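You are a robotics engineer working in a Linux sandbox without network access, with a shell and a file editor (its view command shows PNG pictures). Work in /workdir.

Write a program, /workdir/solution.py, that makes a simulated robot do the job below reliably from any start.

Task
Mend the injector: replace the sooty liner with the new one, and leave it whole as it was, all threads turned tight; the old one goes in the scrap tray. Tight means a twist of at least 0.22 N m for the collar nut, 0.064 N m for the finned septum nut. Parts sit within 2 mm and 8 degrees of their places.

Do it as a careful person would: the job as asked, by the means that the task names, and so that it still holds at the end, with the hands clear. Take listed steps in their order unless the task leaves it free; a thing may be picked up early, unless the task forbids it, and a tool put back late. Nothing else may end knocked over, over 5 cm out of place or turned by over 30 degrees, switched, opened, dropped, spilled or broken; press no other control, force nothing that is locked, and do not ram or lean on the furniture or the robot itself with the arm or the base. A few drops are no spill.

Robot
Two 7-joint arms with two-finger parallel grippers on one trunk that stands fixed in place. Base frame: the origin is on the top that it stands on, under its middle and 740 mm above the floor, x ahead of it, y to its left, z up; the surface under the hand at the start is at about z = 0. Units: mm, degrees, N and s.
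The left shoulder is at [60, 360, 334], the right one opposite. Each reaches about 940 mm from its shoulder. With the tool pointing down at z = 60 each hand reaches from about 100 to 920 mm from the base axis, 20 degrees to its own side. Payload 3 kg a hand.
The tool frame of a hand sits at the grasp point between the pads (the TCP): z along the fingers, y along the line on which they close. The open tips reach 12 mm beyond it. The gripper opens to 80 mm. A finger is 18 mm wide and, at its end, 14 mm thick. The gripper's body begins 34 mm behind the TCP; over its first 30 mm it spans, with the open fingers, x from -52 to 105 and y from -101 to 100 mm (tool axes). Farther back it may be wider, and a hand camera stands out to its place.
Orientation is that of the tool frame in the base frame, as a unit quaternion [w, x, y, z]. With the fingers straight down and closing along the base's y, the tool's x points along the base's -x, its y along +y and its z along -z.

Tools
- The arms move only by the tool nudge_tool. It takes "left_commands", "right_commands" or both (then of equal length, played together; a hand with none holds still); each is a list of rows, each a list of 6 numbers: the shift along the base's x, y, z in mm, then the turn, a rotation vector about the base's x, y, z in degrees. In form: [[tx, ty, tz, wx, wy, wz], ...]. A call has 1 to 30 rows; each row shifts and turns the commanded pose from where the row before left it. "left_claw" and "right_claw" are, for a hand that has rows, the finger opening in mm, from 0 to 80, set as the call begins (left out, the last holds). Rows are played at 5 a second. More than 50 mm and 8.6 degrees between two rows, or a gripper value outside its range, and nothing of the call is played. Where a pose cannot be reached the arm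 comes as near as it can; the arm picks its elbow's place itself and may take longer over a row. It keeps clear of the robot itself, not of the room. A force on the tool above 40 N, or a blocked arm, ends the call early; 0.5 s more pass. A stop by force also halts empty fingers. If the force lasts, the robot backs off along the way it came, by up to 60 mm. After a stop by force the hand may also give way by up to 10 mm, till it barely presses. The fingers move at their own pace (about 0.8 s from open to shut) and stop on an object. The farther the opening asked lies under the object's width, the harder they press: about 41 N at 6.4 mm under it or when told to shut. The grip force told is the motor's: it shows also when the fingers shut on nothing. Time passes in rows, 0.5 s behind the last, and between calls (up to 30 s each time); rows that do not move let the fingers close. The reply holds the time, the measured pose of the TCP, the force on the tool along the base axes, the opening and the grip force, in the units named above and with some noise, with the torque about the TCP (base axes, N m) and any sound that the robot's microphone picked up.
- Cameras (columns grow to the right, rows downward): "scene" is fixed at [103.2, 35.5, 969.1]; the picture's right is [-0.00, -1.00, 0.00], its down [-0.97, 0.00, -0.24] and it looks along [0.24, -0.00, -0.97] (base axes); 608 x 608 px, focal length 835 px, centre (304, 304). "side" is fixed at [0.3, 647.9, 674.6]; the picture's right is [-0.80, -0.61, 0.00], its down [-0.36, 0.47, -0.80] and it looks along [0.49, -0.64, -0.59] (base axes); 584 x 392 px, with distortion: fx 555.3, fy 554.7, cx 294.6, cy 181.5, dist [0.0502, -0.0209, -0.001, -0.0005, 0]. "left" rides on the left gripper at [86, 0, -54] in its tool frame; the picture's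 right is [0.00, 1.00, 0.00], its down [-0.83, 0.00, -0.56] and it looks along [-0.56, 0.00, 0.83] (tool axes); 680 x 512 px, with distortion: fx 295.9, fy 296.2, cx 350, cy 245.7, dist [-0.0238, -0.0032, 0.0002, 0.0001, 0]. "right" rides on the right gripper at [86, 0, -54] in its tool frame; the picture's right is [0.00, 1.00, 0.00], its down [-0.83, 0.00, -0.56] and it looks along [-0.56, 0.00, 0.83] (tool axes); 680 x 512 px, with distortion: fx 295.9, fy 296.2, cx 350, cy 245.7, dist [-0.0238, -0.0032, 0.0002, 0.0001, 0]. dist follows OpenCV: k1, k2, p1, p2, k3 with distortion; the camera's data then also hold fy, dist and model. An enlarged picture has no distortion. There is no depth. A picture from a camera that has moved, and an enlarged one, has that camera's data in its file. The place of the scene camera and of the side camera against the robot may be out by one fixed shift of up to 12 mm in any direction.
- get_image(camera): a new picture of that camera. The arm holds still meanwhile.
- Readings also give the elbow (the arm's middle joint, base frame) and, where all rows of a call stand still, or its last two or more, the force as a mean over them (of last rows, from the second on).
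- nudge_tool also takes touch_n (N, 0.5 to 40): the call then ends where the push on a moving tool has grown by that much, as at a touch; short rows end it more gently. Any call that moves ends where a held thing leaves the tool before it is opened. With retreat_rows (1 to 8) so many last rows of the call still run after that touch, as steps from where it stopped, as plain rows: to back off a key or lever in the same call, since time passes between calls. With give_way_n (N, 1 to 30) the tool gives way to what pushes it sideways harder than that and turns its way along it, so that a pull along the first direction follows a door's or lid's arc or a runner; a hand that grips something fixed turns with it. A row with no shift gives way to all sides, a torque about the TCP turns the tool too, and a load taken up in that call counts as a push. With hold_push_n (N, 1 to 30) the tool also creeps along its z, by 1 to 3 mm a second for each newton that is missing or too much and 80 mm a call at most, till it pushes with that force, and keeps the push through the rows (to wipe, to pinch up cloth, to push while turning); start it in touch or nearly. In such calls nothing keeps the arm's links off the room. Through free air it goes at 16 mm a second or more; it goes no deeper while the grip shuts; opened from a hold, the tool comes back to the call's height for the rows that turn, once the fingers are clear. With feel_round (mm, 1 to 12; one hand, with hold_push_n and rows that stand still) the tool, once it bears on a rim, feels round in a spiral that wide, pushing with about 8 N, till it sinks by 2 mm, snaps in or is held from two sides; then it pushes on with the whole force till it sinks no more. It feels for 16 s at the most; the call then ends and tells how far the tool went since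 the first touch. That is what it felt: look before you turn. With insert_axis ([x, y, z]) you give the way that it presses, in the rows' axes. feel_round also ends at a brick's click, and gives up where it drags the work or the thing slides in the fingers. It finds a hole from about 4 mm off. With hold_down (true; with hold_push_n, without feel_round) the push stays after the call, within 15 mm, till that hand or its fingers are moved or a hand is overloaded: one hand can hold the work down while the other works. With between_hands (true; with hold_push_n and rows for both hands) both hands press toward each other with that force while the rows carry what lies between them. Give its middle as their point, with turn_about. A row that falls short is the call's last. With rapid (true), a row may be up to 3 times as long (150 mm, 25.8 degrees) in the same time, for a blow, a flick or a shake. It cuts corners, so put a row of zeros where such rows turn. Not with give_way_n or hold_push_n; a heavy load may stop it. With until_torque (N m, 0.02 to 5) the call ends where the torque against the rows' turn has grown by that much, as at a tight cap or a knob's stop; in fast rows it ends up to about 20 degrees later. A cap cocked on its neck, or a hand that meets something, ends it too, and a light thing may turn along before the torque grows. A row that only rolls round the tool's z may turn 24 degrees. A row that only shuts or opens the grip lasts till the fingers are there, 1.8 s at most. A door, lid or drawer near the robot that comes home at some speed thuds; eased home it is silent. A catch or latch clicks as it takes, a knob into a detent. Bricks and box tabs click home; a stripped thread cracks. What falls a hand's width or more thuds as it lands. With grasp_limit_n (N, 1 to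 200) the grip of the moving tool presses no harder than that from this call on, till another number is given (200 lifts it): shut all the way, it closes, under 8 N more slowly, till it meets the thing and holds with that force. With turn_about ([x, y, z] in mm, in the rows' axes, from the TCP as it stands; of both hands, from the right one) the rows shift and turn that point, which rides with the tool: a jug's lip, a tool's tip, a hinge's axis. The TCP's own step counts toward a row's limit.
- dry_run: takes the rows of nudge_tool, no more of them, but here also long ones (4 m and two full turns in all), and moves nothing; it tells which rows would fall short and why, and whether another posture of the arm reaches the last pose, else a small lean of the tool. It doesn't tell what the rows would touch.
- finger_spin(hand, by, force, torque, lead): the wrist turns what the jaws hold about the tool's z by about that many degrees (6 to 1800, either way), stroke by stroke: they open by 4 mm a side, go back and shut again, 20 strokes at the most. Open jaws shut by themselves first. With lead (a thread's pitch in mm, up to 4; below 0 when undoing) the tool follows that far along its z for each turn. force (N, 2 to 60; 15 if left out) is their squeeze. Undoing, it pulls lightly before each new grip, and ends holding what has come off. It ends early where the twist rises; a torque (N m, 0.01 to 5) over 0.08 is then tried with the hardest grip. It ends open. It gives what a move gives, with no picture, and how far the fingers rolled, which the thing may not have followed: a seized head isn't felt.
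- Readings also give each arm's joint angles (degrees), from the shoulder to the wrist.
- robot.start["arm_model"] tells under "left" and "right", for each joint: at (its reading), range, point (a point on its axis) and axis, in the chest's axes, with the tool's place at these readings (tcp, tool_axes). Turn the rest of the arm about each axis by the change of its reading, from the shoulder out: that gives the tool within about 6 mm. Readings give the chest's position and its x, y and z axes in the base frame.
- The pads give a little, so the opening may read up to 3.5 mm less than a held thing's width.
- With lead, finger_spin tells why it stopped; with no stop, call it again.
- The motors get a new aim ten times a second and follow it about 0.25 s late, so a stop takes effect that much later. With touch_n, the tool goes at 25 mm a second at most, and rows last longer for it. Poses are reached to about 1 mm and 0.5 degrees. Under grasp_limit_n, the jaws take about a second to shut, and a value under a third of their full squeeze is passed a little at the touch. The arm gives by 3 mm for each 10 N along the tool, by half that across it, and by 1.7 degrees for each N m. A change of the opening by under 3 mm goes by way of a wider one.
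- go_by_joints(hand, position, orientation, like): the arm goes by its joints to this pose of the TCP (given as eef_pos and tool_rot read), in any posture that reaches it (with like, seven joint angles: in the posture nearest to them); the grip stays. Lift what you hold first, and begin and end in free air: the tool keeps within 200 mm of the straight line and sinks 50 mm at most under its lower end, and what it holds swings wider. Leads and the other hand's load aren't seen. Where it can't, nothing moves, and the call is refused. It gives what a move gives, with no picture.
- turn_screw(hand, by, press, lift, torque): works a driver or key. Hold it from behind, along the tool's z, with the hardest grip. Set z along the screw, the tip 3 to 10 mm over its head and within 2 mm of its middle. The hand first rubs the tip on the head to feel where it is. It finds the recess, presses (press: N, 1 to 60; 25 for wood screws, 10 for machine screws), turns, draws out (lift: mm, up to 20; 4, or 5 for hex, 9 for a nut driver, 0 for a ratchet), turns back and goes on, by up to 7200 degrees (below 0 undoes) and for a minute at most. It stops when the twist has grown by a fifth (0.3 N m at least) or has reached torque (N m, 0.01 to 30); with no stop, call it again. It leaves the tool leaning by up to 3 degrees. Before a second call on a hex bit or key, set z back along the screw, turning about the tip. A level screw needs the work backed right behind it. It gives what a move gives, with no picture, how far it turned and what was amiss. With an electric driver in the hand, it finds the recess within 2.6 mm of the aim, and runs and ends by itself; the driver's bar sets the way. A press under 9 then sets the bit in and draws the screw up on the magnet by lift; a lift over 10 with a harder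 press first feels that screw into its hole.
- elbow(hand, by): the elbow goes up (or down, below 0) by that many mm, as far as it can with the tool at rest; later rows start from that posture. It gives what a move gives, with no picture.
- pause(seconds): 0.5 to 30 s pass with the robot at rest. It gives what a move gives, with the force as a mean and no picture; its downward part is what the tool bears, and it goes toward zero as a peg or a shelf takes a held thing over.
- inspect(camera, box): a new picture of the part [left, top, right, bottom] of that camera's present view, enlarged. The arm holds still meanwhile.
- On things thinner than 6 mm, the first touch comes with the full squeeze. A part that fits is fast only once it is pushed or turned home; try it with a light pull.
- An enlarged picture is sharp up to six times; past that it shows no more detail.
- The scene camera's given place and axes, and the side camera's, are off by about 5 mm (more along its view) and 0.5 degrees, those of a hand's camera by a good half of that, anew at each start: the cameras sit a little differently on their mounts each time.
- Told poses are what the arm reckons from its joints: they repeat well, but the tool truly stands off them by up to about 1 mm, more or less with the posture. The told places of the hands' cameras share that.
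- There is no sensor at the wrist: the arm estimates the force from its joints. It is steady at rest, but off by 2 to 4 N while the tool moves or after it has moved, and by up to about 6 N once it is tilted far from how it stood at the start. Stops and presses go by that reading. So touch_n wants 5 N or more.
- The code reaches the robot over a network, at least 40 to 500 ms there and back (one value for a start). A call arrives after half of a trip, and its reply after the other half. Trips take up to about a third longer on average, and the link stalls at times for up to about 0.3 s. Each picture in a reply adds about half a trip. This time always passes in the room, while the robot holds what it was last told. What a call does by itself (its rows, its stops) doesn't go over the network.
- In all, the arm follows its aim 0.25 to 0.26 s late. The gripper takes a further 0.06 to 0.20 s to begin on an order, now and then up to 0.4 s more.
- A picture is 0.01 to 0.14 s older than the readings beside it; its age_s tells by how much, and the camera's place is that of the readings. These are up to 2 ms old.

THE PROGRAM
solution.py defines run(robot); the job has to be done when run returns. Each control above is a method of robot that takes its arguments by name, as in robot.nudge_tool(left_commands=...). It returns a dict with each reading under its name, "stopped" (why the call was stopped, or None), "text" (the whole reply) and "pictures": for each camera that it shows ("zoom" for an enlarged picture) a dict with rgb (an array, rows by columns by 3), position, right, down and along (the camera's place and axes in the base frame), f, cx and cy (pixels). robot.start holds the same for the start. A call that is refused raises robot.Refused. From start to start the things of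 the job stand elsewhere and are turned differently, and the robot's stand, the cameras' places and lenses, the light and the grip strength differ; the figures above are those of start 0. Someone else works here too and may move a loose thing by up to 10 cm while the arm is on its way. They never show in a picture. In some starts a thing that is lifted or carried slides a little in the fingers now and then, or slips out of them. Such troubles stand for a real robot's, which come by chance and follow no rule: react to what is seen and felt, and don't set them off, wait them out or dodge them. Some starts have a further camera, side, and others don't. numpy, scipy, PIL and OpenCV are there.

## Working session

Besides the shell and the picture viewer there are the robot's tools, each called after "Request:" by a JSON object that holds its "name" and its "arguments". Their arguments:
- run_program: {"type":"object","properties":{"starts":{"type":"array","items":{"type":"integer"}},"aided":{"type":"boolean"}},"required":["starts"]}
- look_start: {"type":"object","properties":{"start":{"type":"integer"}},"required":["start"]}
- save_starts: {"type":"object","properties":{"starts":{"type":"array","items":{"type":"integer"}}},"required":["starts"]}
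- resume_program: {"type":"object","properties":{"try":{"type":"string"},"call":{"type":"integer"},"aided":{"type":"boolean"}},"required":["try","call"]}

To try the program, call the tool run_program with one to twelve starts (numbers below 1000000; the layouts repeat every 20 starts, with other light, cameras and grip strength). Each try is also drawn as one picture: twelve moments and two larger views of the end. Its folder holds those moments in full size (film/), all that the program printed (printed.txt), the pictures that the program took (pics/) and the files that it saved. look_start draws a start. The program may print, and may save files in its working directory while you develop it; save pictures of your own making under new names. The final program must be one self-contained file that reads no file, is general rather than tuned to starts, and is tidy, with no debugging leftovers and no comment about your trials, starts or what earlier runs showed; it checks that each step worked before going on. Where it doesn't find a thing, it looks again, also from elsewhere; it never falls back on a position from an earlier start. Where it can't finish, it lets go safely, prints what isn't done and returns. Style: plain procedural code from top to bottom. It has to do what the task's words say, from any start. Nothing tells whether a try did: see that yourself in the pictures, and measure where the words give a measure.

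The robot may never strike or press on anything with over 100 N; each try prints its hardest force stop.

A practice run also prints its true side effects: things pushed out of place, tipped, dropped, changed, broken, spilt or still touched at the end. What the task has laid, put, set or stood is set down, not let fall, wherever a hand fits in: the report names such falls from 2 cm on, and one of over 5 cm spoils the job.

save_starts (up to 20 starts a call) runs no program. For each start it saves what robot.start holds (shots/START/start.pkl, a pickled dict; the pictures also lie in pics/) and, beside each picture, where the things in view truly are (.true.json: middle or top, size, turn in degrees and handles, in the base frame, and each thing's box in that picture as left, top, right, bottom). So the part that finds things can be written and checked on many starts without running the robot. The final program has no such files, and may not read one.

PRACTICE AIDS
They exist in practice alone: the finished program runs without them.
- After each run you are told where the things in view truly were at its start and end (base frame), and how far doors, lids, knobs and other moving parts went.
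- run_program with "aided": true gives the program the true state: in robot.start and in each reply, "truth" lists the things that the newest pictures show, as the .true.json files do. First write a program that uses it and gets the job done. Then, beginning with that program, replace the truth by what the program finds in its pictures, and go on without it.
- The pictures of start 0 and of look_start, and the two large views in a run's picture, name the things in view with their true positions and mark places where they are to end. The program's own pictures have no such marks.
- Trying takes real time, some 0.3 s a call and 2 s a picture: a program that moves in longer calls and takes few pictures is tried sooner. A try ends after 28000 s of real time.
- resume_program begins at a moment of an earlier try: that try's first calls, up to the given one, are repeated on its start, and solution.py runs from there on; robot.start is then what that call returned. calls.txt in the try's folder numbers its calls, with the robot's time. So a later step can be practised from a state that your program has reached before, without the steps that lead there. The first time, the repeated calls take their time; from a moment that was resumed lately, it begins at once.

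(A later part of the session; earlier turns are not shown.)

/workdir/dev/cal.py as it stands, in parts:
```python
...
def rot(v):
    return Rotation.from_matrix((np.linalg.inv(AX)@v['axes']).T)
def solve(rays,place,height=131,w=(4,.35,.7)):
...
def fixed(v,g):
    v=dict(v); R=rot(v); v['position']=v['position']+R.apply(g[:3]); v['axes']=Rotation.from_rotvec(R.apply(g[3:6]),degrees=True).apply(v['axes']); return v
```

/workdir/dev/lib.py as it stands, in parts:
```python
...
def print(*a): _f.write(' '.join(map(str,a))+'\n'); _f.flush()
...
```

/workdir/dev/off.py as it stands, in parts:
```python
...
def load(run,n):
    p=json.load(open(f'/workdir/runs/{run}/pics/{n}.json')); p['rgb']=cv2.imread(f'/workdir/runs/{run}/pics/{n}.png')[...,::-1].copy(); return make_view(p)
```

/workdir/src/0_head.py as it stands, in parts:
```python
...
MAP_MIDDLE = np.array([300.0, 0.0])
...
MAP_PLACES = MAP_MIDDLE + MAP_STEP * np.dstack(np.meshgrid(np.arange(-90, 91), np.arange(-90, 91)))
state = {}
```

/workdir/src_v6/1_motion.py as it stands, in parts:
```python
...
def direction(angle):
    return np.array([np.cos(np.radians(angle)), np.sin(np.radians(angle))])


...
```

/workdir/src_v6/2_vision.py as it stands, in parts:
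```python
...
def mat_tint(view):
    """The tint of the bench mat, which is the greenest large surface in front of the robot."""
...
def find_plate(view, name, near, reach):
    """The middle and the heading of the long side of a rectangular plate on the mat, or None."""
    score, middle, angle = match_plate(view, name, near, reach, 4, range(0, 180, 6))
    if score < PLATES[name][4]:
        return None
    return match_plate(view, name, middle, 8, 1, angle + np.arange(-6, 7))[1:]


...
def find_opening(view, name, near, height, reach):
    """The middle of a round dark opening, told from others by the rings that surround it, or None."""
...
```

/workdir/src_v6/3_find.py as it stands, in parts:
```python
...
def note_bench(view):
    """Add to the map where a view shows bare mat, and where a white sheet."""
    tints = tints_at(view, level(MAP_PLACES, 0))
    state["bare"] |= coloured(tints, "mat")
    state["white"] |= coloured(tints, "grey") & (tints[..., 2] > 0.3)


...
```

```bash
cd /workdir; cat src/3_find.py
```

```text
# ---------------------------------------------------------------- looking and planning

def look(point=None, half=30, camera=None):
    """A new view from a camera (the working hand's if none is named): whole, or enlarged round a point."""
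    camera = camera or state["hand"]
    size, focus, centre = state["lenses"][camera]
    corner, span = np.zeros(2), size
    if point is not None:
        offset, axes = state["mounts"][camera]
        local = axes @ (attitude().inv().apply(point - position()) - offset)
        span = size * np.clip(2 * half * focus / local[2] / size[1], 1 / 6, 1)
        corner = np.clip(centre + focus * local[:2] / local[2] - span / 2, 0, size - span)
    box = [int(value) for value in np.append(corner, corner + span)]
    view = make_view(call("inspect", camera=camera, box=box)["pictures"]["zoom"])
    if camera not in state["mats"]:
        state["mats"][camera] = mat_tint(view)
    view["tint"] -= state["mats"][camera]
    if camera in state["mount errors"]:
        shift, turn = state["mount errors"][camera]
        view["position"] += attitude().apply(shift)
        view["axes"] = Rotation.from_rotvec(attitude().apply(turn), degrees=True).apply(view["axes"])
    return view


def calibrate(place, height):
    """Find how the hand's camera truly sits, by sighting the septum nut's hole from all round."""
    yaw, rays = bearing(place), []
    for above, ahead, offsets in ((85, 25, (0, 110, -70)), (28, 0, (-70, 20, 110))):
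        for offset in offsets:
            if offset == offsets[0]:
                travel(place + ahead * direction(yaw), height + above, yaw + offset)
            else:
                roll(offset - wrap(heading() - yaw))
            view = look(np.append(place, height))
            hole = find_opening(view, "nut", place, height, 20)
            if hole is not None:
                rays.append((view["position"], np.append(hole, height) - view["position"], attitude()))
    roll(wrap(yaw - heading()))
    if len(rays) < 4:
        raise RuntimeError("the septum nut doesn't show well enough")

    def misses(guess):
        gaps = [guess[:3] / 4, guess[3:6] / 0.35, [(guess[8] - height) / 0.7]]
        for origin, ray, rotation in rays:
            ray = Rotation.from_rotvec(rotation.apply(guess[3:6]), degrees=True).apply(ray / np.linalg.norm(ray))
            gaps.append(np.cross(guess[6:] - origin - rotation.apply(guess[:3]), ray) / 0.15)
        return np.concatenate(gaps)

    guess = least_squares(misses, np.r_[np.zeros(6), place, height], loss="soft_l1", f_scale=2).x
    state["mount errors"][state["hand"]] = (guess[:3], guess[3:6])


def wide_views():
    """Views of the whole bench, from one viewpoint after another."""
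    viewpoints = [("scene", None), ("scene", "rest"), ("side", None), ("right", (330, -130)), ("right", (330, 130))]
    for camera, vantage in viewpoints:
        if camera not in state["lenses"]:
            continue
        if vantage == "rest":
            rest("left")
            rest("right")
        elif vantage is not None:
            travel(np.array(vantage, float), 380, 0)
        yield look(camera=camera)


def survey(names):
    """Find plates anywhere on the bench."""
    missing = list(names)
    for view in wide_views():
        for name in list(missing):
            found = find_plate(view, name, MAP_MIDDLE, 450)
            if found is not None:
                state["plates"][name] = found
                missing.remove(name)
        note_bench(view)
        if not missing:
            return
    raise RuntimeError("can't find the " + " and the ".join(missing))


def sight(name):
    """Find a plate afresh, from where the hand is or else from farther off; whether it still lay where it was known."""
    place, view = state["plates"][name][0], look()
    note_bench(view)
    found = find_plate(view, name, place, 150)
    if found is None:
        rest(state["hand"])
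        survey([name])
        return False
    state["plates"][name] = found
    return np.linalg.norm(found[0] - place) < 25


def visit(name, height, ahead=30):
    """Hover over a plate, wherever it now is. Returns its middle, or None if the held thing slipped out."""
    for _ in range(TRIES):
        place = state["plates"][name][0]
        if not travel(place + ahead * direction(bearing(place)), height, bearing(place)):
            return None
        if sight(name):
            return state["plates"][name][0]
    raise RuntimeError("can't find the " + name)


def pinpoint(name, near, height, reach=15):
    """Find an opening or an upright liner close up, from other sides too if need be. None if it isn't there."""
    yaw, hover = heading(), position()[2]
    for offset in (0, 40, -40):
        if offset and move(near + 30 * direction(yaw + offset), hover, pointing(yaw + offset)) == "slip":
            return None
        view = look(np.append(near, height), reach + (35 if name == "guard" else 15))
        found = find_axis(view, name, near, height, reach)
        if found is not None:
            return found
    return None


def note_bench(view):
    """Add to the map where a view shows bare mat, and where a white sheet."""
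    tints = tints_at(view, level(MAP_PLACES, 0))
    state["bare"] |= coloured(tints, "mat")
    state["white"] |= coloured(tints, "grey") & (tints[..., 2] > 0.3)


def distances(place):
    """How far each cell of the map is from a place."""
    return np.linalg.norm(MAP_PLACES - place, axis=-1)


def furniture():
    """The map's cells that hold something other than mat and the things of the job."""
    taken = ~ndimage.binary_opening(ndimage.binary_closing(state["bare"]), iterations=2)
    for place in state["first seen"]:
        taken &= distances(place) > 100
    return taken


def skyline(parked, margin=22):
    """How high things may stand within a margin of each cell of the map: the leaflet leans back, boxes rise at once.
    The robot's own feet are left out, as the arm keeps clear of them by itself."""
    taken = furniture() & (np.min([distances(foot) for foot in FEET], axis=0) > 170)
    sheet = ndimage.maximum_filter(ndimage.uniform_filter(state["white"].astype(float), 13) > 0.4, 19)
    leaning = 2 * MAP_STEP * np.cumsum(taken & sheet, axis=1)
    upright = 100 + MAP_STEP * ndimage.distance_transform_edt(taken)
    spread = (2 * (margin // 4) + 1, 2 * (margin // 10) + 1)
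    heights = ndimage.maximum_filter(np.minimum(np.where(sheet, leaning, upright) * taken, 270), spread)
    injector, stand = state["plates"]["injector"][0], state["plates"]["stand"][0]
    injector_top = (NUT_TOP, LINER_TOP, NECK_TOP)[len(parked)]
    posts = [(injector, 17, injector_top), (injector, 35, GUARD_FOOT), (stand, 12, state["stand top"])]
    posts += [(place, PARTS[name][0] / 2, PARTS[name][1]) for name, (place, _) in parked.items()]
    for name, (place, angle) in state["plates"].items():
        heights = np.maximum(heights, PLATE_TOPS[name] * (beyond_plate(MAP_PLACES - place, name, angle) < margin / 3))
    for place, radius, top in posts:
        heights = np.maximum(heights, top * (distances(place) < radius + margin))
    return heights


def headroom(pose, heights, body=HAND_BODY):
    """How far the hand's body stays above what stands on the bench."""
    points = pose[0] + pose[1].apply(body)
    cells = np.clip(np.rint((points[:, :2] - MAP_PLACES[0, 0]) / MAP_STEP), 0, len(heights) - 1).astype(int)
    return np.min(points[:, 2] - heights[cells[:, 1], cells[:, 0]])


def wrist_room(pose):
    """How far the wrist is from where the arm folds up, is stretched or meets the other one.
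    These bounds are soft, so what goes beyond them counts for little."""
    wrist = pose[0] - pose[1].apply([0, 0, WRIST])
    spans = {hand: np.linalg.norm(wrist - np.append(shoulder, SHOULDER_HEIGHT)) for hand, shoulder in SHOULDERS.items()}
    room = min(min(spans.values()) - 305, 750 - spans[state["hand"]])
    return max(room, room / 35)


def best_path(paths, heights, least=-np.inf, body=HAND_BODY):
    """The index of the first path (a list of poses) in reach that leaves the hand room enough, else of the least
    cramped. None if even that leaves less than the least."""
    rooms = np.array([min(min(headroom(pose, heights, body), wrist_room(pose), 10) for pose in path) for path in paths])
    for index in np.argsort(-rooms, kind="stable")[:25]:
        if rooms[index] >= least and in_reach(paths[index]):
            return index
    return None


def beyond_plate(offsets, name, angle):
    """How far points, given from a plate's middle, lie outside its outline."""
    length, width = PLATES[name][:2]
    return np.maximum(abs(offsets @ direction(angle)) - length / 2, abs(offsets @ direction(angle + 90)) - width / 2)


def floor_at(place):
    """The height on which a thing stands at a place: the mat's, or that of the injector's plate."""
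    middle, angle = state["plates"]["injector"]
    return PLATE_TOPS["injector"] if beyond_plate(place - middle, "injector", angle) < 12 else 0


def find_standing(view, name, near, reach):
    """The axis of the guard, upright or upturned as named, on the mat or the injector's plate; or None."""
    for floor in (0, PLATE_TOPS["injector"]):
        place = find_opening(view, name, near, floor + PARTS["guard"][1], reach)
        if place is not None and floor_at(place) == floor:
            return place
    return None


def parking_spots(name, parked, margin):
    """Bare places for the guard or the head, each with a heading that leaves the hand that margin; the best first."""
    injector, stand, tray = (state["plates"][plate][0] for plate in ("injector", "stand", "tray"))
    share = np.clip((MAP_PLACES - stand) @ (injector - stand) / np.sum((injector - stand) ** 2), 0, 1)
    gaps = [MAP_STEP * ndimage.distance_transform_edt(~furniture()) - 42,
            distances(stand + share[..., None] * (injector - stand)) - 65,
            distances(MAST) - 150, distances(SHOULDERS["right"]) - 290, distances(SHOULDERS["left"]) - 230]
    gaps += [beyond_plate(MAP_PLACES - place, plate, angle) - 42 for plate, (place, angle) in state["plates"].items()]
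    gaps += [distances(place) - 90 for place, _ in parked.values()]
    gap = np.min(gaps, axis=0)
    cost = distances(injector) - 4 * np.minimum(gap, 20)
    shunned = [(tray, 180, 2), (SHOULDERS["right"], 380, 1), (SHOULDERS["left"], 330, 1), (MAST, 220, 2)]
    for place, wanted, weight in shunned:
        cost += weight * np.maximum(wanted - distances(place), 0)
    free = gap[::2, ::2] > 0
    heights, (_, top, depth, _) = skyline(parked), PARTS[name]
    for place in MAP_PLACES[::2, ::2][free][np.argsort(cost[::2, ::2][free])]:
        for yaw in bearing(place) + np.array([0, -25, 25, -50, 50, 75]):
            if headroom((np.append(place, top - depth), pointing(yaw, 0)), heights) > margin:
                yield place, yaw
                break
```

```bash
cd /workdir; head -c 29000 src/4_job.py
```

```text
# ---------------------------------------------------------------- handling the parts

def take(place, height, yaw, width, force):
    """Come down round a thing and grip it; whether the fingers hold it."""
    opening = min(width + 20, 80)
    travel(place, position()[2], yaw, claw=opening)
    if lower(place, [height + 6, height + 2, height], yaw) is None:
        grip(force)
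        if holding(width):
            return True
    release(opening)
    return False


def lift(height, width):
    """Lift the held thing straight up; whether it is still held."""
    return rise(height, 15) != "slip" and holding(width)


def set_down(place, height, yaw, width, top):
    """Set the held thing down on the bench and draw the hand up off its top; False if it slipped out on the way.
    A thing may cling to a pad, so the fingers feel whether it has come along."""
    if not travel(place, position()[2], yaw) or move(place, height + 35, pointing(yaw), pace=20) == "slip":
        return False
    for _ in range(TRIES):
        outcome = lower(place, [height - 14], yaw)
        if outcome == "slip" or not holding(width):
            return False
        if outcome == "reach" and position()[2] > height + 5:
            raise RuntimeError("the hand can't reach down to the bench")
        release(min(width + 25, 80))
        rise(top + FINGERTIP + 7)
        play([STILL], claw=width - 10, grasp_limit_n=10)
        if not holding(width):
            return True
    raise RuntimeError("a part clings to the fingers")


def others(name):
    """What waits on the bench besides this part."""
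    return {other: spot for other, spot in state["parked"].items() if other != name}


def choose_spot(name):
    """A bare place within reach on which to stand the guard or the head, and the hand's heading there.
    The guard has to leave room for the head."""
    _, top, depth, _ = PARTS[name]
    for margin in (10, 2):
        refused = []
        for place, yaw in parking_spots(name, others(name), margin):
            if len(refused) < 15 and all(np.linalg.norm(place - other) > 30 for other in refused):
                room_left = name == "head" or any(parking_spots("head", {name: (place, yaw)}, margin))
                above = np.append(place - 15 * direction(bearing(place)), NUT_TOP + 76)
                if room_left and in_reach([(above, pointing(yaw)), (np.append(place, top - depth), pointing(yaw))]):
                    return place, yaw
                refused.append(place)
    raise RuntimeError("no free spot for the " + name)


def choose_approach(place, height, hover, yaw, heights, tilts):
    """A heading near the given one and the first tilt at which the hand gets down to an upright thing; or None."""
    for tilt in tilts:
        for offset in (0, 25, -25, 50, -50, -75, 75, 110, 145, -110, 180, -145):
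            poses = [(np.append(place + 8 * direction(angle), z), pointing(yaw + offset, tilt))
                     for z in (hover, height) for angle in (0, 90, 180)]
            if headroom((np.append(place, height), poses[0][1]), heights) > 0 and in_reach(poses):
                return yaw + offset, tilt
    return None


def park(name, place, yaw):
    """Stand the held guard or head on the bench; False if it slipped out on the way."""
    width, top, depth, _ = PARTS[name]
    if not set_down(place, top - depth, yaw, width, top):
        return False
    state["parked"][name] = (position()[:2], yaw)
    rise(top + 60)
    return True


def find_parked(name):
    """The axis of the guard or the head, if it stands on the bench near where it was left; else None."""
    near, yaw = state["parked"][name]
    top = PARTS[name][1]
    travel(near + 20 * direction(yaw), 165, yaw, claw=80)
    for offset in (0, 110, -70):
        if offset:
            face(bearing(near), offset)
        view = look()
        if name == "guard":
            place = find_standing(view, "guard", near, 130)
        else:
            place = find_patch(view, coloured(view["tint"], "green"), near, top - 5, 130, (350, 1500))
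        if place is not None:
            clear = np.linalg.norm(place - near) < 10 and np.linalg.norm(place - state["plates"]["injector"][0]) > 110
            travel(place + 20 * direction(yaw), top + 65 if clear else 165, yaw)
            place = pinpoint("guard" if name == "guard" else "nut", place, top + floor_at(place), 25)
        if place is not None:
            return place
    return None


def fetch(name, hover):
    """Pick the guard or the head up from the bench, with the hand upright; whether it is held."""
    width, top, depth, force = PARTS[name]
    for _ in range(TRIES):
        place = find_parked(name) if name in state["parked"] else None
        if place is None:
            if name == "guard" and recover_guard():
                continue
            return False
        parked_yaw = state["parked"][name][1]
        approach = choose_approach(place, top - depth, position()[2], parked_yaw, skyline(others(name)), (0,))
        if approach is None or floor_at(place):
            move_into_the_open(name, place)
            continue
        yaw = approach[0]
        note_grip(name, yaw)
        state["parked"][name] = (place, yaw)
        return take(place, top - depth, yaw, width, force) and lift(hover, width)
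    return False


def note_grip(name, yaw):
    """Keep track of how a part sits in the hand when it is gripped at another heading than it was set down at."""
    fitting_yaw, plate_angle = state["grips"][name]
    state["grips"][name] = (fitting_yaw + yaw - state["parked"][name][1], plate_angle)


def fitting_heading(name, axis):
    """The heading at which the held part goes back as it came off, also if it or the injector has been turned since."""
    yaw, plate_angle = state["grips"][name]
    turned = wrap(state["plates"]["injector"][1] - plate_angle, 180)
    return bearing(axis) + wrap(yaw + (turned if abs(turned) > 2 else 0) - bearing(axis), 180)


def enter(place, yaw, entry, depth):
    """Lower the held part past the height where it meets its mate, pecking round if it lands on the rim."""
    pecks = [(0, 0)] + [(radius, angle) for radius in (1.1, 2.2) for angle in (0, 180, 90, 270, 45, 225, 135, 315)]
    for radius, angle in pecks:
        heights = [entry + 7, entry + 3, entry - depth] if radius == 0 else [position()[2] - 1, entry - depth]
        outcome = lower(place + radius * direction(yaw + angle), heights, yaw)
        if outcome != "touch":
            return outcome is None
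        if rise(position()[2] + 4) == "slip":
            return False
    return False


def press_down(height, force, pace=4):
    """Push straight down until the force is felt, at most to the height; whether it was felt."""
    return play(split(np.array([0, 0, height - position()[2], 0, 0, 0]), pace), touch_n=force) == "touch"


def find_nut(hover=NUT_TOP + 60):
    """The injector's axis, from the hole in the septum nut; None if the nut isn't up there."""
    middle = visit("injector", hover, ahead=45 if hover > 200 else 30)
    return None if middle is None else pinpoint("nut", middle, NUT_TOP)


def feel_nut(axis, yaw):
    """Lower the open hand over the head until its palm rests on the septum nut; the hand's height there."""
    travel(axis, NUT_TOP + 22, yaw, claw=48)
    if lower(axis, [NUT_TOP - 18, NUT_TOP - 26], yaw) or not press_down(NUT_TOP - 41, 8, pace=1.5):
        raise RuntimeError("the head isn't where it should be")
    return position()[2]


def face(yaw, offset):
    """Roll the hand to a heading counted from yaw, by the way that the wrist has room for."""
    roll(offset - 45 - wrap(heading() - yaw - 45))


def stroke(yaw, first, last, force, width, push=0.0):
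    """Grip a nut at one heading, counted from yaw, and turn it to another. The fingers slide on it where it resists
    with more than their friction, so the grip's force sets the twist."""
    face(yaw, first)
    grip(force)
    if not holding(width):
        release(48)
        raise RuntimeError("the fingers miss the nut")
    roll(last - first, [[0, 0, -push, 0, 0, 0]] if push else [], may_jam=True)
    release(42)
    if push:
        play([[0, 0, push, 0, 0, 0]])


def spun_tight(yaw, angle, force, torque, pitch):
    """Let the wrist run a nut down by that angle at the most; whether its twist rose to the torque."""
    face(yaw, 20)
    reply = call("finger_spin", hand=state["hand"], by=angle, force=force, torque=torque, lead=pitch)
    return "rose to the torque" in reply["text"]


def leave_head(yaw):
    face(yaw, 0)
    rise(NUT_TOP + 25)


# ---------------------------------------------------------------- getting a fallen or displaced part back

def examine_guard(near):
    """The pose of the guard that lies under the hand, seen from three sides; or None."""
    views = []
    for offset in (110, -70, 20):
        face(bearing(near), offset)
        views.append(look(np.append(near, 25), 75))
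    return lying_guard(views, near)


def best_grip(grips, heights, least, width=None):
    """The best of some grips (place, height, heading, tilt) for the hand to come down to, or None.
    With a width, the fingers too need room to open round it, and a grip that has failed before isn't taken."""
    body = HAND_BODY
    if width is not None:
        gap = min(width + 20, 80) / 2
        finger = [(gap, FINGERTIP), (gap + 14, FINGERTIP), (gap + 27, -25)]
        body = np.vstack([body, [(x, side * y, z) for x in (-9, 9) for side in (-1, 1) for y, z in finger]])
        grips = [each for each in grips if not any(alike(each, failed) for failed in state["failed grips"])]
    paths = [[(np.append(place, z), pointing(yaw, lean))
              for z, lean in ((CARRY_HEIGHT, 0), (CARRY_HEIGHT, tilt), (height, tilt))]
             for place, height, yaw, tilt in grips]
    best = best_path(paths, heights, least, body)
    return None if best is None else grips[best]


def alike(one, other):
    return np.linalg.norm(one[0] - other[0]) < 15 and abs(wrap(one[2] - other[2])) < 15 and abs(one[3] - other[3]) < 15


def lying_grip(pose, turn, tilt, shift=23):
    """A grip on a lying guard, heading and tilt counted from its axis: by its ends, or across it toward its top."""
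    if turn % 180:
        return pose[:2], pose[2] + 22, pose[3] + turn, tilt
    ahead, above = shift * direction(pose[4])
    slope = pose[4] if turn else -pose[4]
    return pose[:2] + ahead * direction(pose[3]), pose[2] + above + 4, pose[3] + turn, tilt + slope


def open_spots(name):
    """Free places for a part that lie well apart, the best first, each with headings all round."""
    places = []
    for place, _ in parking_spots(name, others(name), 2):
        if len(places) < 12 and all(np.linalg.norm(place - other) > 40 for other in places):
            places.append(place)
    return [(place, way) for place in places for way in range(0, 360, 30)]


def standing_ends(spots, turn, tilt):
    return [(place + 12 * direction(way), PARTS["guard"][1] - 9, way + turn, tilt) for place, way in spots]


def ways_to_stand(pose, spots):
    """Ways to stand a lying guard up. A way is: the grips to begin with, the width gripped, the grips to end with,
    and how high the part then stands."""
    width, length, _, _ = PARTS["guard"]
    return [([lying_grip(pose, turn, tilt)], width, standing_ends(spots, turn, end_tilt), length)
            for turn, tilt, end_tilt in RIGHTINGS]


def ways_to_lay(pose, spots, heights, least):
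    """Ways to lay a lying guard down elsewhere, where there is room to stand it up from."""
    width, length, _, _ = PARTS["guard"]
    goals = []
    for turn, tilt, end_tilt in RIGHTINGS:
        if best_grip(standing_ends(spots, turn, end_tilt), heights, least) is not None:
            left = [np.r_[place, width / 2, way, 0] for place, way in spots]
            for _ in range(3):
                found = best_grip([lying_grip(goal, turn, tilt) for goal in left], heights, least + 2, width)
                if found is not None:
                    goals.append(min(left, key=lambda goal: np.linalg.norm(lying_grip(goal, turn, tilt)[0] - found[0])))
                    left = [goal for goal in left if abs(wrap(goal[3] - goals[-1][3])) > 45]
    grips = [(turn, 0, shift) for shift in (0, 23, -23) for turn in (0, 180)]
    for tilt in (0, 20, -20, 40, -40, 55):
        grips += [(turn, tilt, side * np.sign(tilt) * 23) for turn, side in ((0, 1), (180, -1)) if tilt]
        grips += [(turn, tilt, 0) for turn in (90, -90) if abs(pose[4]) < 8]
    return [([lying_grip(pose, *each)], length if each[0] % 180 else width,
             [lying_grip(goal, *each) for goal in goals], width) for each in grips if goals]


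def ways_to_tip(place, spots):
    """Ways to lay down a guard that stands on its top."""
    width, length, depth, _ = PARTS["guard"]
    return [([(place, floor_at(place) + length - depth, yaw, first_tilt) for yaw in range(0, 360, 20)], width,
             [lying_grip(np.r_[spot, width / 2 + 4, way, 0], turn, tilt) for spot, way in spots], width)
            for turn, tilt, first_tilt in RIGHTINGS]


def ways_to_shift(name, place, spots):
    """Ways to stand an upright part elsewhere."""
    width, top, depth, _ = PARTS[name]
    return [([(place, floor_at(place) + top - depth, yaw, tilt) for yaw in range(0, 360, 20)], width,
             [(spot, top - depth, yaw, tilt) for spot, yaw in spots], top) for tilt in (0, 20, -20, 40, 55)]


def transfer(name, ways, heights, least):
    """Move a part by the first of the ways that leaves the hand that least room, and end empty-handed above it.
    The reach depends on the arm's posture, so the end of the way is chosen again once the part is lifted.
    Returns the heading at which it was gripped, or None if no way would do."""
    for firsts, width, lasts, top in ways:
        first = best_grip(firsts, heights, least, width)
        last = None if first is None else best_grip(lasts, heights, least)
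        if last is not None:
            break
    else:
        return None
    travel(first[0], CARRY_HEIGHT, first[2])
    state["tilt"] = first[3]
    held = take(*first[:3], width, PARTS[name][3]) and lift(CARRY_HEIGHT, width)
    state["tilt"] = 0
    if held:
        last = best_grip(lasts, heights, least) or last
    else:
        state["failed grips"].append(first)
    if held and travel(last[0], CARRY_HEIGHT, last[2]):
        state["tilt"] = last[3]
        set_down(*last[:3], width, top)
        state["tilt"] = 0
    rise(CARRY_HEIGHT)
    move(position()[:2], CARRY_HEIGHT, pointing(heading()), claw=80)
    return first[2]


def move_into_the_open(name, place):
    """Stand a part that the upright hand can't get at where it can."""
    ways = ways_to_shift(name, place, open_spots(name))
    for margin, least in ROOMS:
        first_yaw = transfer(name, ways, skyline(others(name), margin), least)
        if first_yaw is not None:
            note_grip(name, first_yaw)
            state["parked"][name] = (position()[:2], heading())
            return
    raise RuntimeError("the hand can't get at the " + name)


def right_guard(pose, upturned):
    """Take the guard one step toward standing the right way up; whether the hand could get at it."""
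    state["bare"] |= distances(pose[:2]) < 45
    spots = open_spots("guard")
    ways = ways_to_tip(pose[:2], spots) if upturned else ways_to_stand(pose, spots)
    for margin, least in ROOMS:
        heights = skyline({}, margin)
        if transfer("guard", ways, heights, least) is not None:
            return True
        if not upturned and least <= 0:
            if transfer("guard", ways_to_lay(pose, spots, heights, least), heights, least) is not None:
                return True
    return False


def stand_guard_up(near):
    """Deal with what may be the guard near a place. Returns "stands", "absent" or "out of reach", and where."""
    for _ in range(2 * TRIES):
        if not in_reach([(np.append(near, CARRY_HEIGHT), pointing(bearing(near)))]):
            return "out of reach", near
        travel(near, CARRY_HEIGHT, bearing(near), claw=80)
        view = look()
        note_bench(view)
        pose = find_standing(view, "upturned guard", near, 90)
        upturned = pose is not None
        if not upturned:
            place = find_standing(view, "guard", near, 90)
            if place is not None:
                return "stands", place
            found = find_plate(view, "guard", near, 100)
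            pose = None if found is None else examine_guard(found[0])
        if pose is None:
            return "absent", near
        if not right_guard(pose, upturned):
            return "out of reach", pose[:2]
        near = position()[:2]
    raise RuntimeError("the guard won't stand up")


def with_left_hand(near):
    """Let the left hand try to stand the guard up while the right one waits."""
    rest("right")
    state["hand"] = "left"
    if "left" not in state["mount errors"]:
        axis = find_nut(NUT_TOP + 85)
        if axis is None:
            raise RuntimeError("can't find the septum nut")
        calibrate(axis, NUT_TOP)
    outcome = stand_guard_up(near)
    rest("left")
    state["hand"] = "right"
    return outcome


def recover_guard():
    """Search the bench for the guard and stand it up; whether it stands.
    A place where both hands have twice failed to get at it is passed over."""
    rise(max(position()[2], CARRY_HEIGHT))
    for near in guard_sightings():
        if sum(np.linalg.norm(near - place) < 30 for place in state["out of reach"]) > 1:
            continue
        outcome, place = stand_guard_up(near)
        if outcome == "out of reach":
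            outcome, place = with_left_hand(place)
        if outcome == "out of reach":
            state["out of reach"].append(near)
        if outcome == "stands":
            state["parked"]["guard"] = (place, bearing(place))
            return True
    return False


def guard_sightings():
    """Places where the guard may be: where it was last known, then what looks like it in the wide views."""
    if "guard" in state["parked"]:
        yield state["parked"]["guard"][0]
    for view in wide_views():
        found = find_plate(view, "guard", MAP_MIDDLE, 600)
        if found is not None:
            yield found[0]


# ---------------------------------------------------------------- the steps of the job

def get_ready():
    survey(["injector", "stand", "tray"])
    afar = state["plates"]["injector"][0]
    rest("left")
    rise(max(position()[2], 340), 45)
    axis = find_nut(NUT_TOP + 85)
    if axis is None:
        raise RuntimeError("can't find the septum nut")
    calibrate(axis, NUT_TOP)
    if np.linalg.norm(axis - afar) < 35:
        for layer in ("bare", "white"):
            state[layer] = np.roll(state[layer], np.rint((axis - afar) / MAP_STEP).astype(int), axis=(1, 0))
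        for name in ("stand", "tray"):
            place, angle = state["plates"][name]
            state["plates"][name] = (place + axis - afar, angle)
    state["first seen"] = [afar] + [place for place, _ in state["plates"].values()]


def take_guard_off():
    width, _, depth, force = PARTS["guard"]
    for _ in range(TRIES):
        axis = find_nut()
        if axis is None:
            continue
        state["grips"]["guard"] = (bearing(axis), state["plates"]["injector"][1])
        spot = choose_spot("guard")
        if guard_shows(look(), axis):
            held = take(axis, GUARD_TOP - depth, bearing(axis), width, force) and lift(NUT_TOP + 76, width)
        else:
            held = fetch("guard", NUT_TOP + 76)
        if held and park("guard", *spot):
            return
        if np.linalg.norm(position()[:2] - axis) > 30:
            state["parked"]["guard"] = (position()[:2], heading())
        release(80)
    raise RuntimeError("the guard doesn't come off")


def take_head_off():
    width, _, depth, force = PARTS["head"]
    strokes = 6
    for _ in range(TRIES):
        axis = find_nut()
        if axis is None:
            raise RuntimeError("can't find the head on the injector")
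        yaw = bearing(axis)
        if strokes:
            state.setdefault("seated height", feel_nut(axis, yaw))
            rise(position()[2] + 1.6)
            stroke(yaw, -70, -30, 45, COLLAR_WIDTH)
            for _ in range(strokes):
                stroke(yaw, -72, 166, 16, COLLAR_WIDTH)
            leave_head(yaw)
            strokes = 0
            continue
        state["grips"]["head"] = (yaw, state["plates"]["injector"][1])
        spot = choose_spot("head")
        if take(axis, NUT_TOP - depth, yaw, width, force):
            if play([[0, 0, 2, 0, 0, 0]] * 4, touch_n=7) == "touch":
                strokes = 3
            elif lift(NUT_TOP + 38, width) and park("head", *spot):
                return
        release(60)
    raise RuntimeError("the head doesn't come off")


def laying_moves(tray, angle):
    """Poses that set the held liner's end on the tray's floor and let it swing down between the fingers."""
    paths = []
    for askew in (0, 20, -20, 40, -40, 180, 160, -160):
        yaw = bearing(tray) + wrap(angle - bearing(tray), 180) + askew
        yaw = bearing(tray) + 30 + wrap(yaw - bearing(tray) - 30)
        if not -115 < yaw - bearing(tray) < 175:
            continue
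        end = np.append(tray - 36 * direction(yaw), TRAY_FLOOR + 2)
        for first_tilt, last_tilt in ((30, 5), (30, 30), (40, 40)):
            leans, tilts = np.radians(np.linspace(first_tilt, 66, 9)), np.linspace(first_tilt, last_tilt, 9)
            axes = [np.append(np.sin(lean) * direction(yaw), np.cos(lean)) for lean in leans]
            poses = [(end + (LINER_LENGTH - 1) * axis, pointing(yaw, tilt)) for axis, tilt in zip(axes, tilts)]
            paths.append([(poses[0][0] + [0, 0, above], poses[0][1]) for above in (110, 16)] + poses)
    best = best_path(paths, skyline(state["parked"]))
    if best is None:
        raise RuntimeError("the hand can't reach into the tray")
    return paths[best]


def lay_in_tray():
    """Lay the held liner down in the tray; False if it slipped out before."""
    state["tilt"] = 30
    arrived = visit("tray", position()[2], ahead=40) is not None
    state["tilt"] = 0
    if not arrived:
        return False
    poses = laying_moves(*state["plates"]["tray"])
    for point, rotation in poses[:2]:
        if move(point[:2], point[2], rotation, pace=25) == "slip":
            return False
    play([row for step in steps_through(poses[2:]) for row in split(step, 5)], grasp_limit_n=4, touch_n=15)
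    release(18)
    rise(position()[2] + 20)
    move(poses[0][0][:2], poses[0][0][2], poses[0][1])
    return True


def in_tray():
    """Whether a liner lies in the tray, seen from here or from either side."""
    tray, angle = state["plates"]["tray"]
    for turn in (0, 30, -60):
        if turn:
            roll(turn)
        contrast, place, _ = find_rod(look(), tray, 50, TRAY_FLOOR + 3)
        if contrast > 0.15 and beyond_plate(place - tray, "tray", angle) < -5:
            return True
    return False


def scrap_old_liner():
    for _ in range(TRIES):
        axis = pinpoint("sooty liner", visit("injector", NUT_TOP + 35), LINER_TOP)
        if axis is None:
            raise RuntimeError("can't find the sooty liner")
        held = take(axis, LINER_TOP - 1, bearing(axis), LINER_WIDTH, 14) and lift(NECK_TOP + 105, LINER_WIDTH)
        if held and lay_in_tray():
            if not in_tray():
                raise RuntimeError("the sooty liner doesn't show in the tray")
            return
        release(30)
    raise RuntimeError("the sooty liner doesn't come out")


def fetch_new_liner():
    """Draw the new liner out of its stand; whether it is held."""
    hover, injector = STAND_LINER_TOP + 45, state["plates"]["injector"][0]
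    for _ in range(TRIES):
        stand = state["plates"]["stand"][0]
        travel(injector + 0.4 * (stand - injector), NUT_TOP + 25, bearing(stand), claw=26)
        approach = choose_approach(stand, STAND_LINER_TOP - 3, hover + 8, bearing(stand), skyline(state["parked"]),
                                   (0, -12, 15, -22, 28))
        if approach is None:
            raise RuntimeError("the hand can't get at the new liner")
        yaw, state["tilt"] = approach
        move(stand, hover, pointing(yaw))
        if sight("stand"):
            break
    axis = pinpoint("new liner", state["plates"]["stand"][0], STAND_LINER_TOP, 20)
    if axis is None:
        raise RuntimeError("can't find the new liner in its stand")
    if not (take(axis, STAND_LINER_TOP - 1, yaw, LINER_WIDTH, 16) and lift(hover + 5, LINER_WIDTH)):
        return False
    return move((axis + injector) / 2, NECK_TOP + 105, pointing(bearing(injector)), pace=20) != "slip"


def liner_in_hand():
    """How far behind, to the left of and below the hand the held liner's end hangs; None if that can't be seen."""
    view = look(position() - [0, 0, 35], 48)
    tip = hanging_tip(view)
    red, blue = view["tint"][..., 0], view["tint"][..., 1]
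    rows, columns = np.nonzero(ndimage.binary_opening((blue - red > 0.8) & (red < 0), iterations=3))
    middle = abs(columns - to_pixels(view, position())[0]) < 40
    if tip is None or middle.sum() < 200:
        return None
    band = np.append(to_plane(view, np.array([columns[middle].mean(), rows[middle].mean()]), 0), 0)
    eye, band = pointing(heading(), 0).inv().apply([view["position"] - position(), band - position()])
    band_slope, tip_slope = (band[2] - eye[2]) / (eye[0] - band[0]), (tip[1] - eye[2]) / eye[0]
    depth = eye[2] + band_slope * (eye[0] - np.pi / 8 * LINER_WIDTH) + LINER_LENGTH - BAND_DEPTH
    return np.array([(tip[1] - depth) / tip_slope, tip[0], depth])


def put_liner_in():
    """Lower the held liner into the injector's bore and let it go there."""
    middle = visit("injector", NECK_TOP + 105)
    if middle is None:
        return
    tip = None
    for yaw in bearing(middle) + np.array([0, -40, 40, -80, 80]):
        if yaw != bearing(middle) and not travel(middle + 30 * direction(yaw), NECK_TOP + 105, yaw):
            return
        tip = liner_in_hand()
        if tip is not None:
            break
    if tip is None:
        tip = np.array([0, 0, LINER_LENGTH - 1])
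    axis = pinpoint("bore", middle, NECK_TOP)
    if not holding(LINER_WIDTH):
        return
    if axis is None:
        raise RuntimeError("can't find the injector's bore")
    place = axis - pointing(yaw, 0).apply(tip)[:2]
    if travel(place, position()[2], yaw) and enter(place, yaw, NECK_TOP + tip[2], 8):
        lower(axis, [LINER_TOP - LINER_LENGTH + tip[2] - 4], yaw, 7)
    elif holding(LINER_WIDTH):
        raise RuntimeError("the new liner doesn't go into the bore")


def fit_new_liner():
    for _ in range(TRIES):
        if fetch_new_liner():
            put_liner_in()
        release(24)
        state["tilt"] = 0
        if pinpoint("new liner", visit("injector", NUT_TOP + 35), LINER_TOP, 8) is not None:
            state["stand top"] = STAND_TOP
            return
    raise RuntimeError("the new liner isn't in the injector")


def put_head_on():
    """Lower the held head over the liner onto the neck and let it go there."""
    depth = PARTS["head"][2]
    middle = visit("injector", NUT_TOP + 50)
    axis = None if middle is None else pinpoint("new liner", middle, LINER_TOP)
    if not holding(PARTS["head"][0]):
        return
    if axis is None:
        raise RuntimeError("can't find the liner in the injector")
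    yaw = fitting_heading("head", axis)
    if travel(axis, position()[2], yaw) and enter(axis, yaw, NUT_TOP - depth + 20, 13):
        press_down(NUT_TOP - depth - 4, 7)
    elif holding(PARTS["head"][0]):
        raise RuntimeError("the head doesn't go onto the neck")


def fit_head():
    for _ in range(TRIES):
        if fetch("head", NUT_TOP + 50):
            put_head_on()
        release(55)
        axis = find_nut()
        if axis is not None:
            break
    else:
        raise RuntimeError("the head isn't on the injector")
    del state["parked"]["head"]
    state["axis"] = axis
    seat_keys(axis, bearing(axis))


def seat_keys(axis, yaw):
    """Turn the head until its keys sit in the neck's slots and bear on their ends, then back to the slots' middle."""
    for _ in range(TRIES):
        proud = feel_nut(axis, yaw) - state["seated height"]
        rise(NUT_TOP - PARTS["head"][2] + proud)
        sweep = 200 if proud > 1.5 else 30
        face(yaw, sweep - 50 if proud > 1.5 else 20)
        grip(12)
        roll(-sweep, [[0, 0, -2, 0, 0, 0]] if proud > 1.5 else [])
        roll(KEY_PLAY)
        release(48)
        if proud <= 1.5:
            return
        leave_head(yaw)
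    raise RuntimeError("the head's keys don't find their slots")


def tighten_collar():
    """Start the collar on its thread with light strokes, run it down to its seat, and give it a last firm twist."""
    axis, yaw, level_height = state["axis"], bearing(state["axis"]
```

```bash
cd /workdir; sed -n '/^def tighten_collar/,$p' src/4_job.py; cat dev/b.sh; cat dev/sum.sh; cat dev/off.py; cat dev/cal.py
```

```text
def tighten_collar():
    """Start the collar on its thread with light strokes, run it down to its seat, and give it a last firm twist."""
    axis, yaw, level_height = state["axis"], bearing(state["axis"]), state["seated height"] + 2.6
    for pushes in ((1, 1, 0, 0), (1.5,), (1.5,), ()):
        lower(axis, [level_height + 6, level_height + 0.5], yaw)
        for push in pushes:
            stroke(yaw, 160, -70, 12, COLLAR_WIDTH, push)
        if spun_tight(yaw, 540, 26, 1.25 * COLLAR_TWIST, 1.3):
            stroke(yaw, 20, -5, 30, COLLAR_WIDTH)
            return
        face(yaw, 0)
    leave_head(yaw)
    raise RuntimeError("the collar nut doesn't get tight")


def tighten_septum_nut():
    width, _, depth, _ = PARTS["head"]
    yaw = bearing(state["axis"])
    rise(NUT_TOP - depth)
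    tight = spun_tight(yaw, 720, 8, 1.25 * SEPTUM_TWIST, 1.0)
    stroke(yaw, 20, -10, 13, width)
    leave_head(yaw)
    if not tight:
        raise RuntimeError("the septum nut doesn't get tight")


def put_guard_on():
    """Lower the held guard over the head, push it home and let it go."""
    width, top, depth, _ = PARTS["guard"]
    axis = find_nut(NUT_TOP + 85)
    if not holding(width):
        return
    if axis is None:
        raise RuntimeError("can't find the septum nut")
    yaw = fitting_heading("guard", axis)
    if travel(axis, position()[2], yaw) and enter(axis, yaw, NUT_TOP + top - depth, 10):
        press_down(GUARD_TOP - depth - 6, 14)
    elif holding(width):
        raise RuntimeError("the guard doesn't go over the head")


def fit_guard():
    for _ in range(TRIES):
        if fetch("guard", NUT_TOP + 85):
            put_guard_on()
        release(80)
        axis = find_nut()
        if axis is not None and guard_shows(look(), axis):
            break
    else:
        raise RuntimeError("the guard isn't on the injector")
    del state["parked"]["guard"]
    yaw = bearing(axis)
    travel(axis, NUT_TOP + 22, yaw, claw=38)
    lower(axis, [GUARD_TOP + FINGERTIP + 3], yaw)
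    press_down(GUARD_TOP + FINGERTIP - 8, 16, pace=1.5)
    if abs(position()[2] - FINGERTIP - GUARD_TOP) > 2:
        raise RuntimeError("the guard doesn't snap home")


def clear_hands():
    rest("right")


def let_go():
    """Set down whatever the hand holds, gently and where it is, then open the hand and lift it clear."""
    if reading("gripper_force") > 1.5 and reading("opening") > 2:
        press_down(FINGERTIP + 5, 6)
    play([STILL], claw=min(reading("opening") + 15, 80), may_jam=True)
    move(position()[:2], max(position()[2], 260), pace=15, may_jam=True)


def begin(robot):
    state.clear()
    state.update({"robot": robot, "reading": robot.start, "lenses": {}, "mounts": {}, "mount errors": {}, "mats": {},
                  "plates": {}, "parked": {}, "grips": {}, "failed grips": [], "out of reach": [],
                  "tilt": 0, "stand top": STAND_LINER_TOP,
                  "bare": np.zeros(MAP_PLACES.shape[:2], bool), "white": np.zeros(MAP_PLACES.shape[:2], bool)})
    for camera, picture in robot.start["pictures"].items():
        size = np.array(picture["rgb"].shape[1::-1])
        state["lenses"][camera] = (size, picture["f"], np.array([picture["cx"], picture["cy"]]))
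    for hand in ("left", "right"):
        state["hand"], picture = hand, robot.start["pictures"][hand]
        into_tool = attitude().inv()
        state["mounts"][hand] = (into_tool.apply(np.array(picture["position"]) - position()),
                                 into_tool.apply([picture["right"], picture["down"], picture["along"]]))


def job():
    return [("find the things", get_ready),
            ("take the guard off", take_guard_off),
            ("take the head off", take_head_off),
            ("scrap the sooty liner", scrap_old_liner),
            ("fit the new liner", fit_new_liner),
            ("fit the head", fit_head),
            ("tighten the collar nut", tighten_collar),
            ("tighten the septum nut", tighten_septum_nut),
            ("fit the guard", fit_guard),
            ("move the hands clear", clear_hands)]


def run(robot):
    begin(robot)
    steps = job()
    try:
        while steps:
            steps[0][1]()
            steps.pop(0)
    except Exception as trouble:
        print("Stopped: %s. Not done: %s." % (trouble, ", ".join(name for name, _ in steps)))
        let_go()
    else:
        print("The injector is mended.")
#!/bin/sh
# b.sh [extra files]: traced build;  b.sh final: the plain program
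cd /workdir
if [ "$1" = final ]; then cat src/*.py > solution.py; else cat src/*.py "$@" dev/trace.py > solution.py; fi
python3 -m py_compile solution.py && python3 -m pyflakes solution.py 2>/dev/null | head
#!/bin/sh
# sum.sh RUNNO: calls, slips, touches and retries of each start of a traced batch
cd /workdir/runs
for d in $1_start*; do f=$d/log.txt
echo "$d calls=$(grep -c '^ *#' $f) slips=$(grep -c 'held thing left' $f) takeF=$(grep -c '< take = False' $f) none=$(grep -c 'find_.* = None' $f) reach=$(grep -v dry $f | grep -c 'out of reach') tip=$(grep 'liner_in_hand =' $f | sed 's/.*= //' | tr -d ' ' | tr '\n' ' ') rod=$(grep 'find_rod' $f | sed 's/.*= (\([0-9.]*\).*/\1/' | tr '\n' ' ') spun=$(grep '< spun_tight' $f | sed 's/.*= //' | cut -c1 | tr -d '\n') feel=$(grep '< feel_nut' $f | sed 's/.*= //' | tr '\n' ' ') $(tail -1 $d/printed.txt | cut -c1-60)"
done
import sys,json,glob,cv2,numpy as np
sys.path.insert(0,'/workdir')
S={}
exec(''.join(open(f).read() for f in sorted(glob.glob('/workdir/src/*.py'))),S)
globals().update(S)
state['bare']=np.zeros(MAP_PLACES.shape[:2],bool)
def load(run,n):
    p=json.load(open(f'/workdir/runs/{run}/pics/{n}.json')); p['rgb']=cv2.imread(f'/workdir/runs/{run}/pics/{n}.png')[...,::-1].copy(); return make_view(p)
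exec(open('/workdir/dev/off.py').read())
AX=np.array([[0,1,0],[-.8271,0,-.5622],[-.5622,0,.8271]])
def rot(v):
    return Rotation.from_matrix((np.linalg.inv(AX)@v['axes']).T)
def solve(rays,place,height=131,w=(4,.35,.7)):
    def misses(guess):
        gaps = [guess[:3] / w[0], guess[3:6] / w[1], [(guess[8] - height) / w[2]]]
        for origin, ray, rotation in rays:
            ray = Rotation.from_rotvec(rotation.apply(guess[3:6]), degrees=True).apply(ray / np.linalg.norm(ray))
            gaps.append(np.cross(guess[6:] - origin - rotation.apply(guess[:3]), ray) / 0.15)
        return np.concatenate(gaps)
    r=least_squares(misses, np.r_[np.zeros(6), place, height], loss="soft_l1", f_scale=2)
    return r.x,np.linalg.norm(r.fun[7:].reshape(-1,3),axis=1)*.15
def fixed(v,g):
    v=dict(v); R=rot(v); v['position']=v['position']+R.apply(g[:3]); v['axes']=Rotation.from_rotvec(R.apply(g[3:6]),degrees=True).apply(v['axes']); return v
```

```bash
cd /workdir; ls runs/057_start1007/pics | head -60 | tr '\n' ' '; echo; sed -n 1,30p runs/057_start1007/calls.txt | cut -c1-220; grep -n "CAL\|calibrate" runs/058_start1007/log.txt | head; cat runs/057_start1007/printed.txt
```

```text
000_left.json 000_left.png 000_right.json 000_right.png 000_scene.json 000_scene.png 000_side.json 000_side.png 001_zoom.json 001_zoom.png 008_zoom.json 008_zoom.png 009_zoom.json 009_zoom.png 011_zoom.json 011_zoom.png 014_zoom.json 014_zoom.png 016_zoom.json 016_zoom.png 019_zoom.json 019_zoom.png 021_zoom.json 021_zoom.png 023_zoom.json 023_zoom.png 028_zoom.json 028_zoom.png 029_zoom.json 029_zoom.png 031_zoom.json 031_zoom.png 051_zoom.json 051_zoom.png 052_zoom.json 052_zoom.png 101_zoom.json 101_zoom.png 102_zoom.json 102_zoom.png 124_zoom.json 124_zoom.png 125_zoom.json 125_zoom.png 134_zoom.json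 134_zoom.png 137_zoom.json 137_zoom.png 141_zoom.json 141_zoom.png 150_zoom.json 150_zoom.png 155_zoom.json 155_zoom.png 156_zoom.json 156_zoom.png 167_zoom.json 167_zoom.png 168_zoom.json 168_zoom.png 
1 0.1 s inspect
2 2.7 s nudge_tool
3 4.8 s nudge_tool
4 5.6 s nudge_tool
5 7.9 s nudge_tool
6 9.3 s nudge_tool
7 9.3 s inspect
8 9.7 s inspect
9 10.5 s nudge_tool
10 10.6 s inspect
11 12.2 s nudge_tool
12 12.3 s inspect
13 14.6 s nudge_tool
14 14.6 s inspect
15 15.7 s nudge_tool
16 15.8 s inspect
17 17.2 s nudge_tool
18 17.3 s inspect
19 18.7 s nudge_tool
20 18.8 s inspect
21 20.4 s nudge_tool
22 21.2 s nudge_tool
23 22.0 s nudge_tool
24 22.1 s inspect
25 22.4 s inspect
26 22.6 s dry_run
27 22.7 s inspect
28 24.1 s nudge_tool
29 28.1 s nudge_tool
30 28.9 s nudge_tool
16: > calibrate [324.99, 113.61] 131
36: CAL ([-3.6, -0.85, 0.93],[0.11, 0.1, -0.18])
Stopped: can't find the new liner in its stand. Not done: fit the new liner, fit the head, tighten the collar nut, tighten the septum nut, fit the guard, move the hands clear.
```

```bash
cd /workdir; cat > /tmp/c1.py <<'EOF'
exec(open('/workdir/dev/cal.py').read())
import itertools
run='057_start1007'
sc=load(run,'001_zoom'); 
wide=load(run,'008_zoom'); mat=mat_tint(wide)
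place=np.array([324.99,113.61])
rays=[]
for n in ('011','014','016','019','021','023'):
    v=load(run,n+'_zoom'); v['tint']=v['tint']-mat
    h=find_opening(v,'nut',place,131,20)
    print(n,h)
    if h is not None: rays.append((v['position'],np.append(h,131)-v['position'],rot(v)))
g,res=solve(rays,place); print(g.round(2),res.round(2))
# inject outliers
rng=np.random.default_rng(0)
for i in range(len(rays)):
  for size in (2,5,10):
    worst=0
    for a in range(0,360,60):
        r=list(rays); o,d,R=r[i]; r[i]=(o,d+np.append(size*direction(a),0),R)
        g2,res2=solve(r,place)
        worst=max(worst,np.linalg.norm(g2[:3]-g[:3])+200*np.radians(np.linalg.norm(g2[3:6]-g[3:6])))
    print(i,size,round(worst,2),res2.round(2))
EOF
python3 /tmp/c1.py
```

```text
011 [325.12937466 113.51822021]
014 None
016 [324.36557907 116.97665312]
019 [325.41852177 116.66384717]
021 [326.20199428 113.26674071]
023 [329.99539499 114.39320438]
[-3.1100e+00 -1.0500e+00  9.8000e-01  1.1000e-01 -1.4000e-01 -2.7000e-01
  3.2746e+02  1.1562e+02  1.3104e+02] [0.11 0.15 0.2  0.11 0.13]
0 2 8.39 [0.61 0.55 0.18 0.36 0.1 ]
0 5 24.92 [1.32 1.52 0.21 0.43 0.14]
0 10 67.57 [1.52 3.3  0.24 0.44 0.12]
1 2 8.44 [0.43 0.68 0.14 0.07 0.32]
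1 5 43.87 [0.5  1.04 0.18 0.07 0.21]
1 10 102.37 [0.35 0.79 0.23 0.09 0.11]
2 2 6.29 [0.19 0.36 0.92 0.56 0.52]
2 5 15.41 [0.29 0.52 2.89 0.86 0.71]
2 10 29.02 [0.35 0.53 7.09 0.87 0.68]
3 2 3.45 [0.25 0.19 0.23 1.04 0.31]
3 5 5.28 [0.37 0.19 0.29 3.35 0.51]
3 10 10.36 [0.49 0.17 0.27 7.66 0.56]
4 2 4.88 [0.36 0.56 0.14 0.62 0.46]
4 5 15.91 [0.99 1.25 0.14 2.   0.56]
4 10 53.4 [2.63 2.03 0.25 4.4  0.74]
```

```bash
cd /workdir; cat > /tmp/c2.py <<'EOF'
exec(open('/workdir/dev/cal.py').read())
run='057_start1007'
state['white']=np.zeros(MAP_PLACES.shape[:2],bool)
sc=load(run,'001_zoom'); sc['tint']-=mat_tint(sc); note_bench(sc)
p=find_plate(sc,'injector',MAP_MIDDLE,450); print(p)
wide=load(run,'008_zoom'); mat=mat_tint(wide); wide['tint']-=mat
p=find_plate(wide,'injector',p[0],150); print(p)
v=load(run,'009_zoom'); v['tint']-=mat
place=find_opening(v,'nut',p[0],131,15); print(place)
rays=[]
for n in ('011','014','016','019','021','023'):
    v=load(run,n+'_zoom'); v['tint']=v['tint']-mat
    h=find_opening(v,'nut',place,131,20)
    print(n,h)
    if h is not None: rays.append((v['position'],np.append(h,131)-v['position'],rot(v)))
g,res=solve(rays,place); print(g.round(2),res.round(2))
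for n in ('028','051','101','134','155','167'):
    v=fixed(load(run,n+'_zoom'),g); v['tint']=v['tint']-mat
    print(n,find_plate(v,'injector',p[0],150))
EOF
python3 /tmp/c2.py; python3 - <<'EOF'
from PIL import Image
ims=[Image.open(f'/workdir/runs/057_start1007/pics/{n}_zoom.png').resize((453,341)) for n in ('011','014','016','019','021','023')]
o=Image.new('RGB',(453*3,341*2))
for i,m in enumerate(ims): o.paste(m,(453*(i%3),341*(i//3)))
o.save('/tmp/cal.png')
EOF
```

```text
(array([331., 118.]), 62.0)
(array([325., 116.]), 62.0)
[324.69522455 113.56192788]
011 [325.12657909 113.51937896]
014 [335.40139431 118.05952431]
016 [324.36543908 116.97657286]
019 [325.4181132  116.66387636]
021 [326.20285243 113.26637341]
023 [329.99438522 114.39231288]
[  3.72  -3.45   0.77  -1.01  -2.41  -0.7  327.74 116.01 131.04] [0.96 3.7  0.17 0.63 0.14 0.23]
028 (array([327., 119.]), 62.0)
051 (array([329., 120.]), 62.0)
101 (array([328., 122.]), 62.0)
134 None
155 None
167 (array([329., 123.]), 63.0)
```

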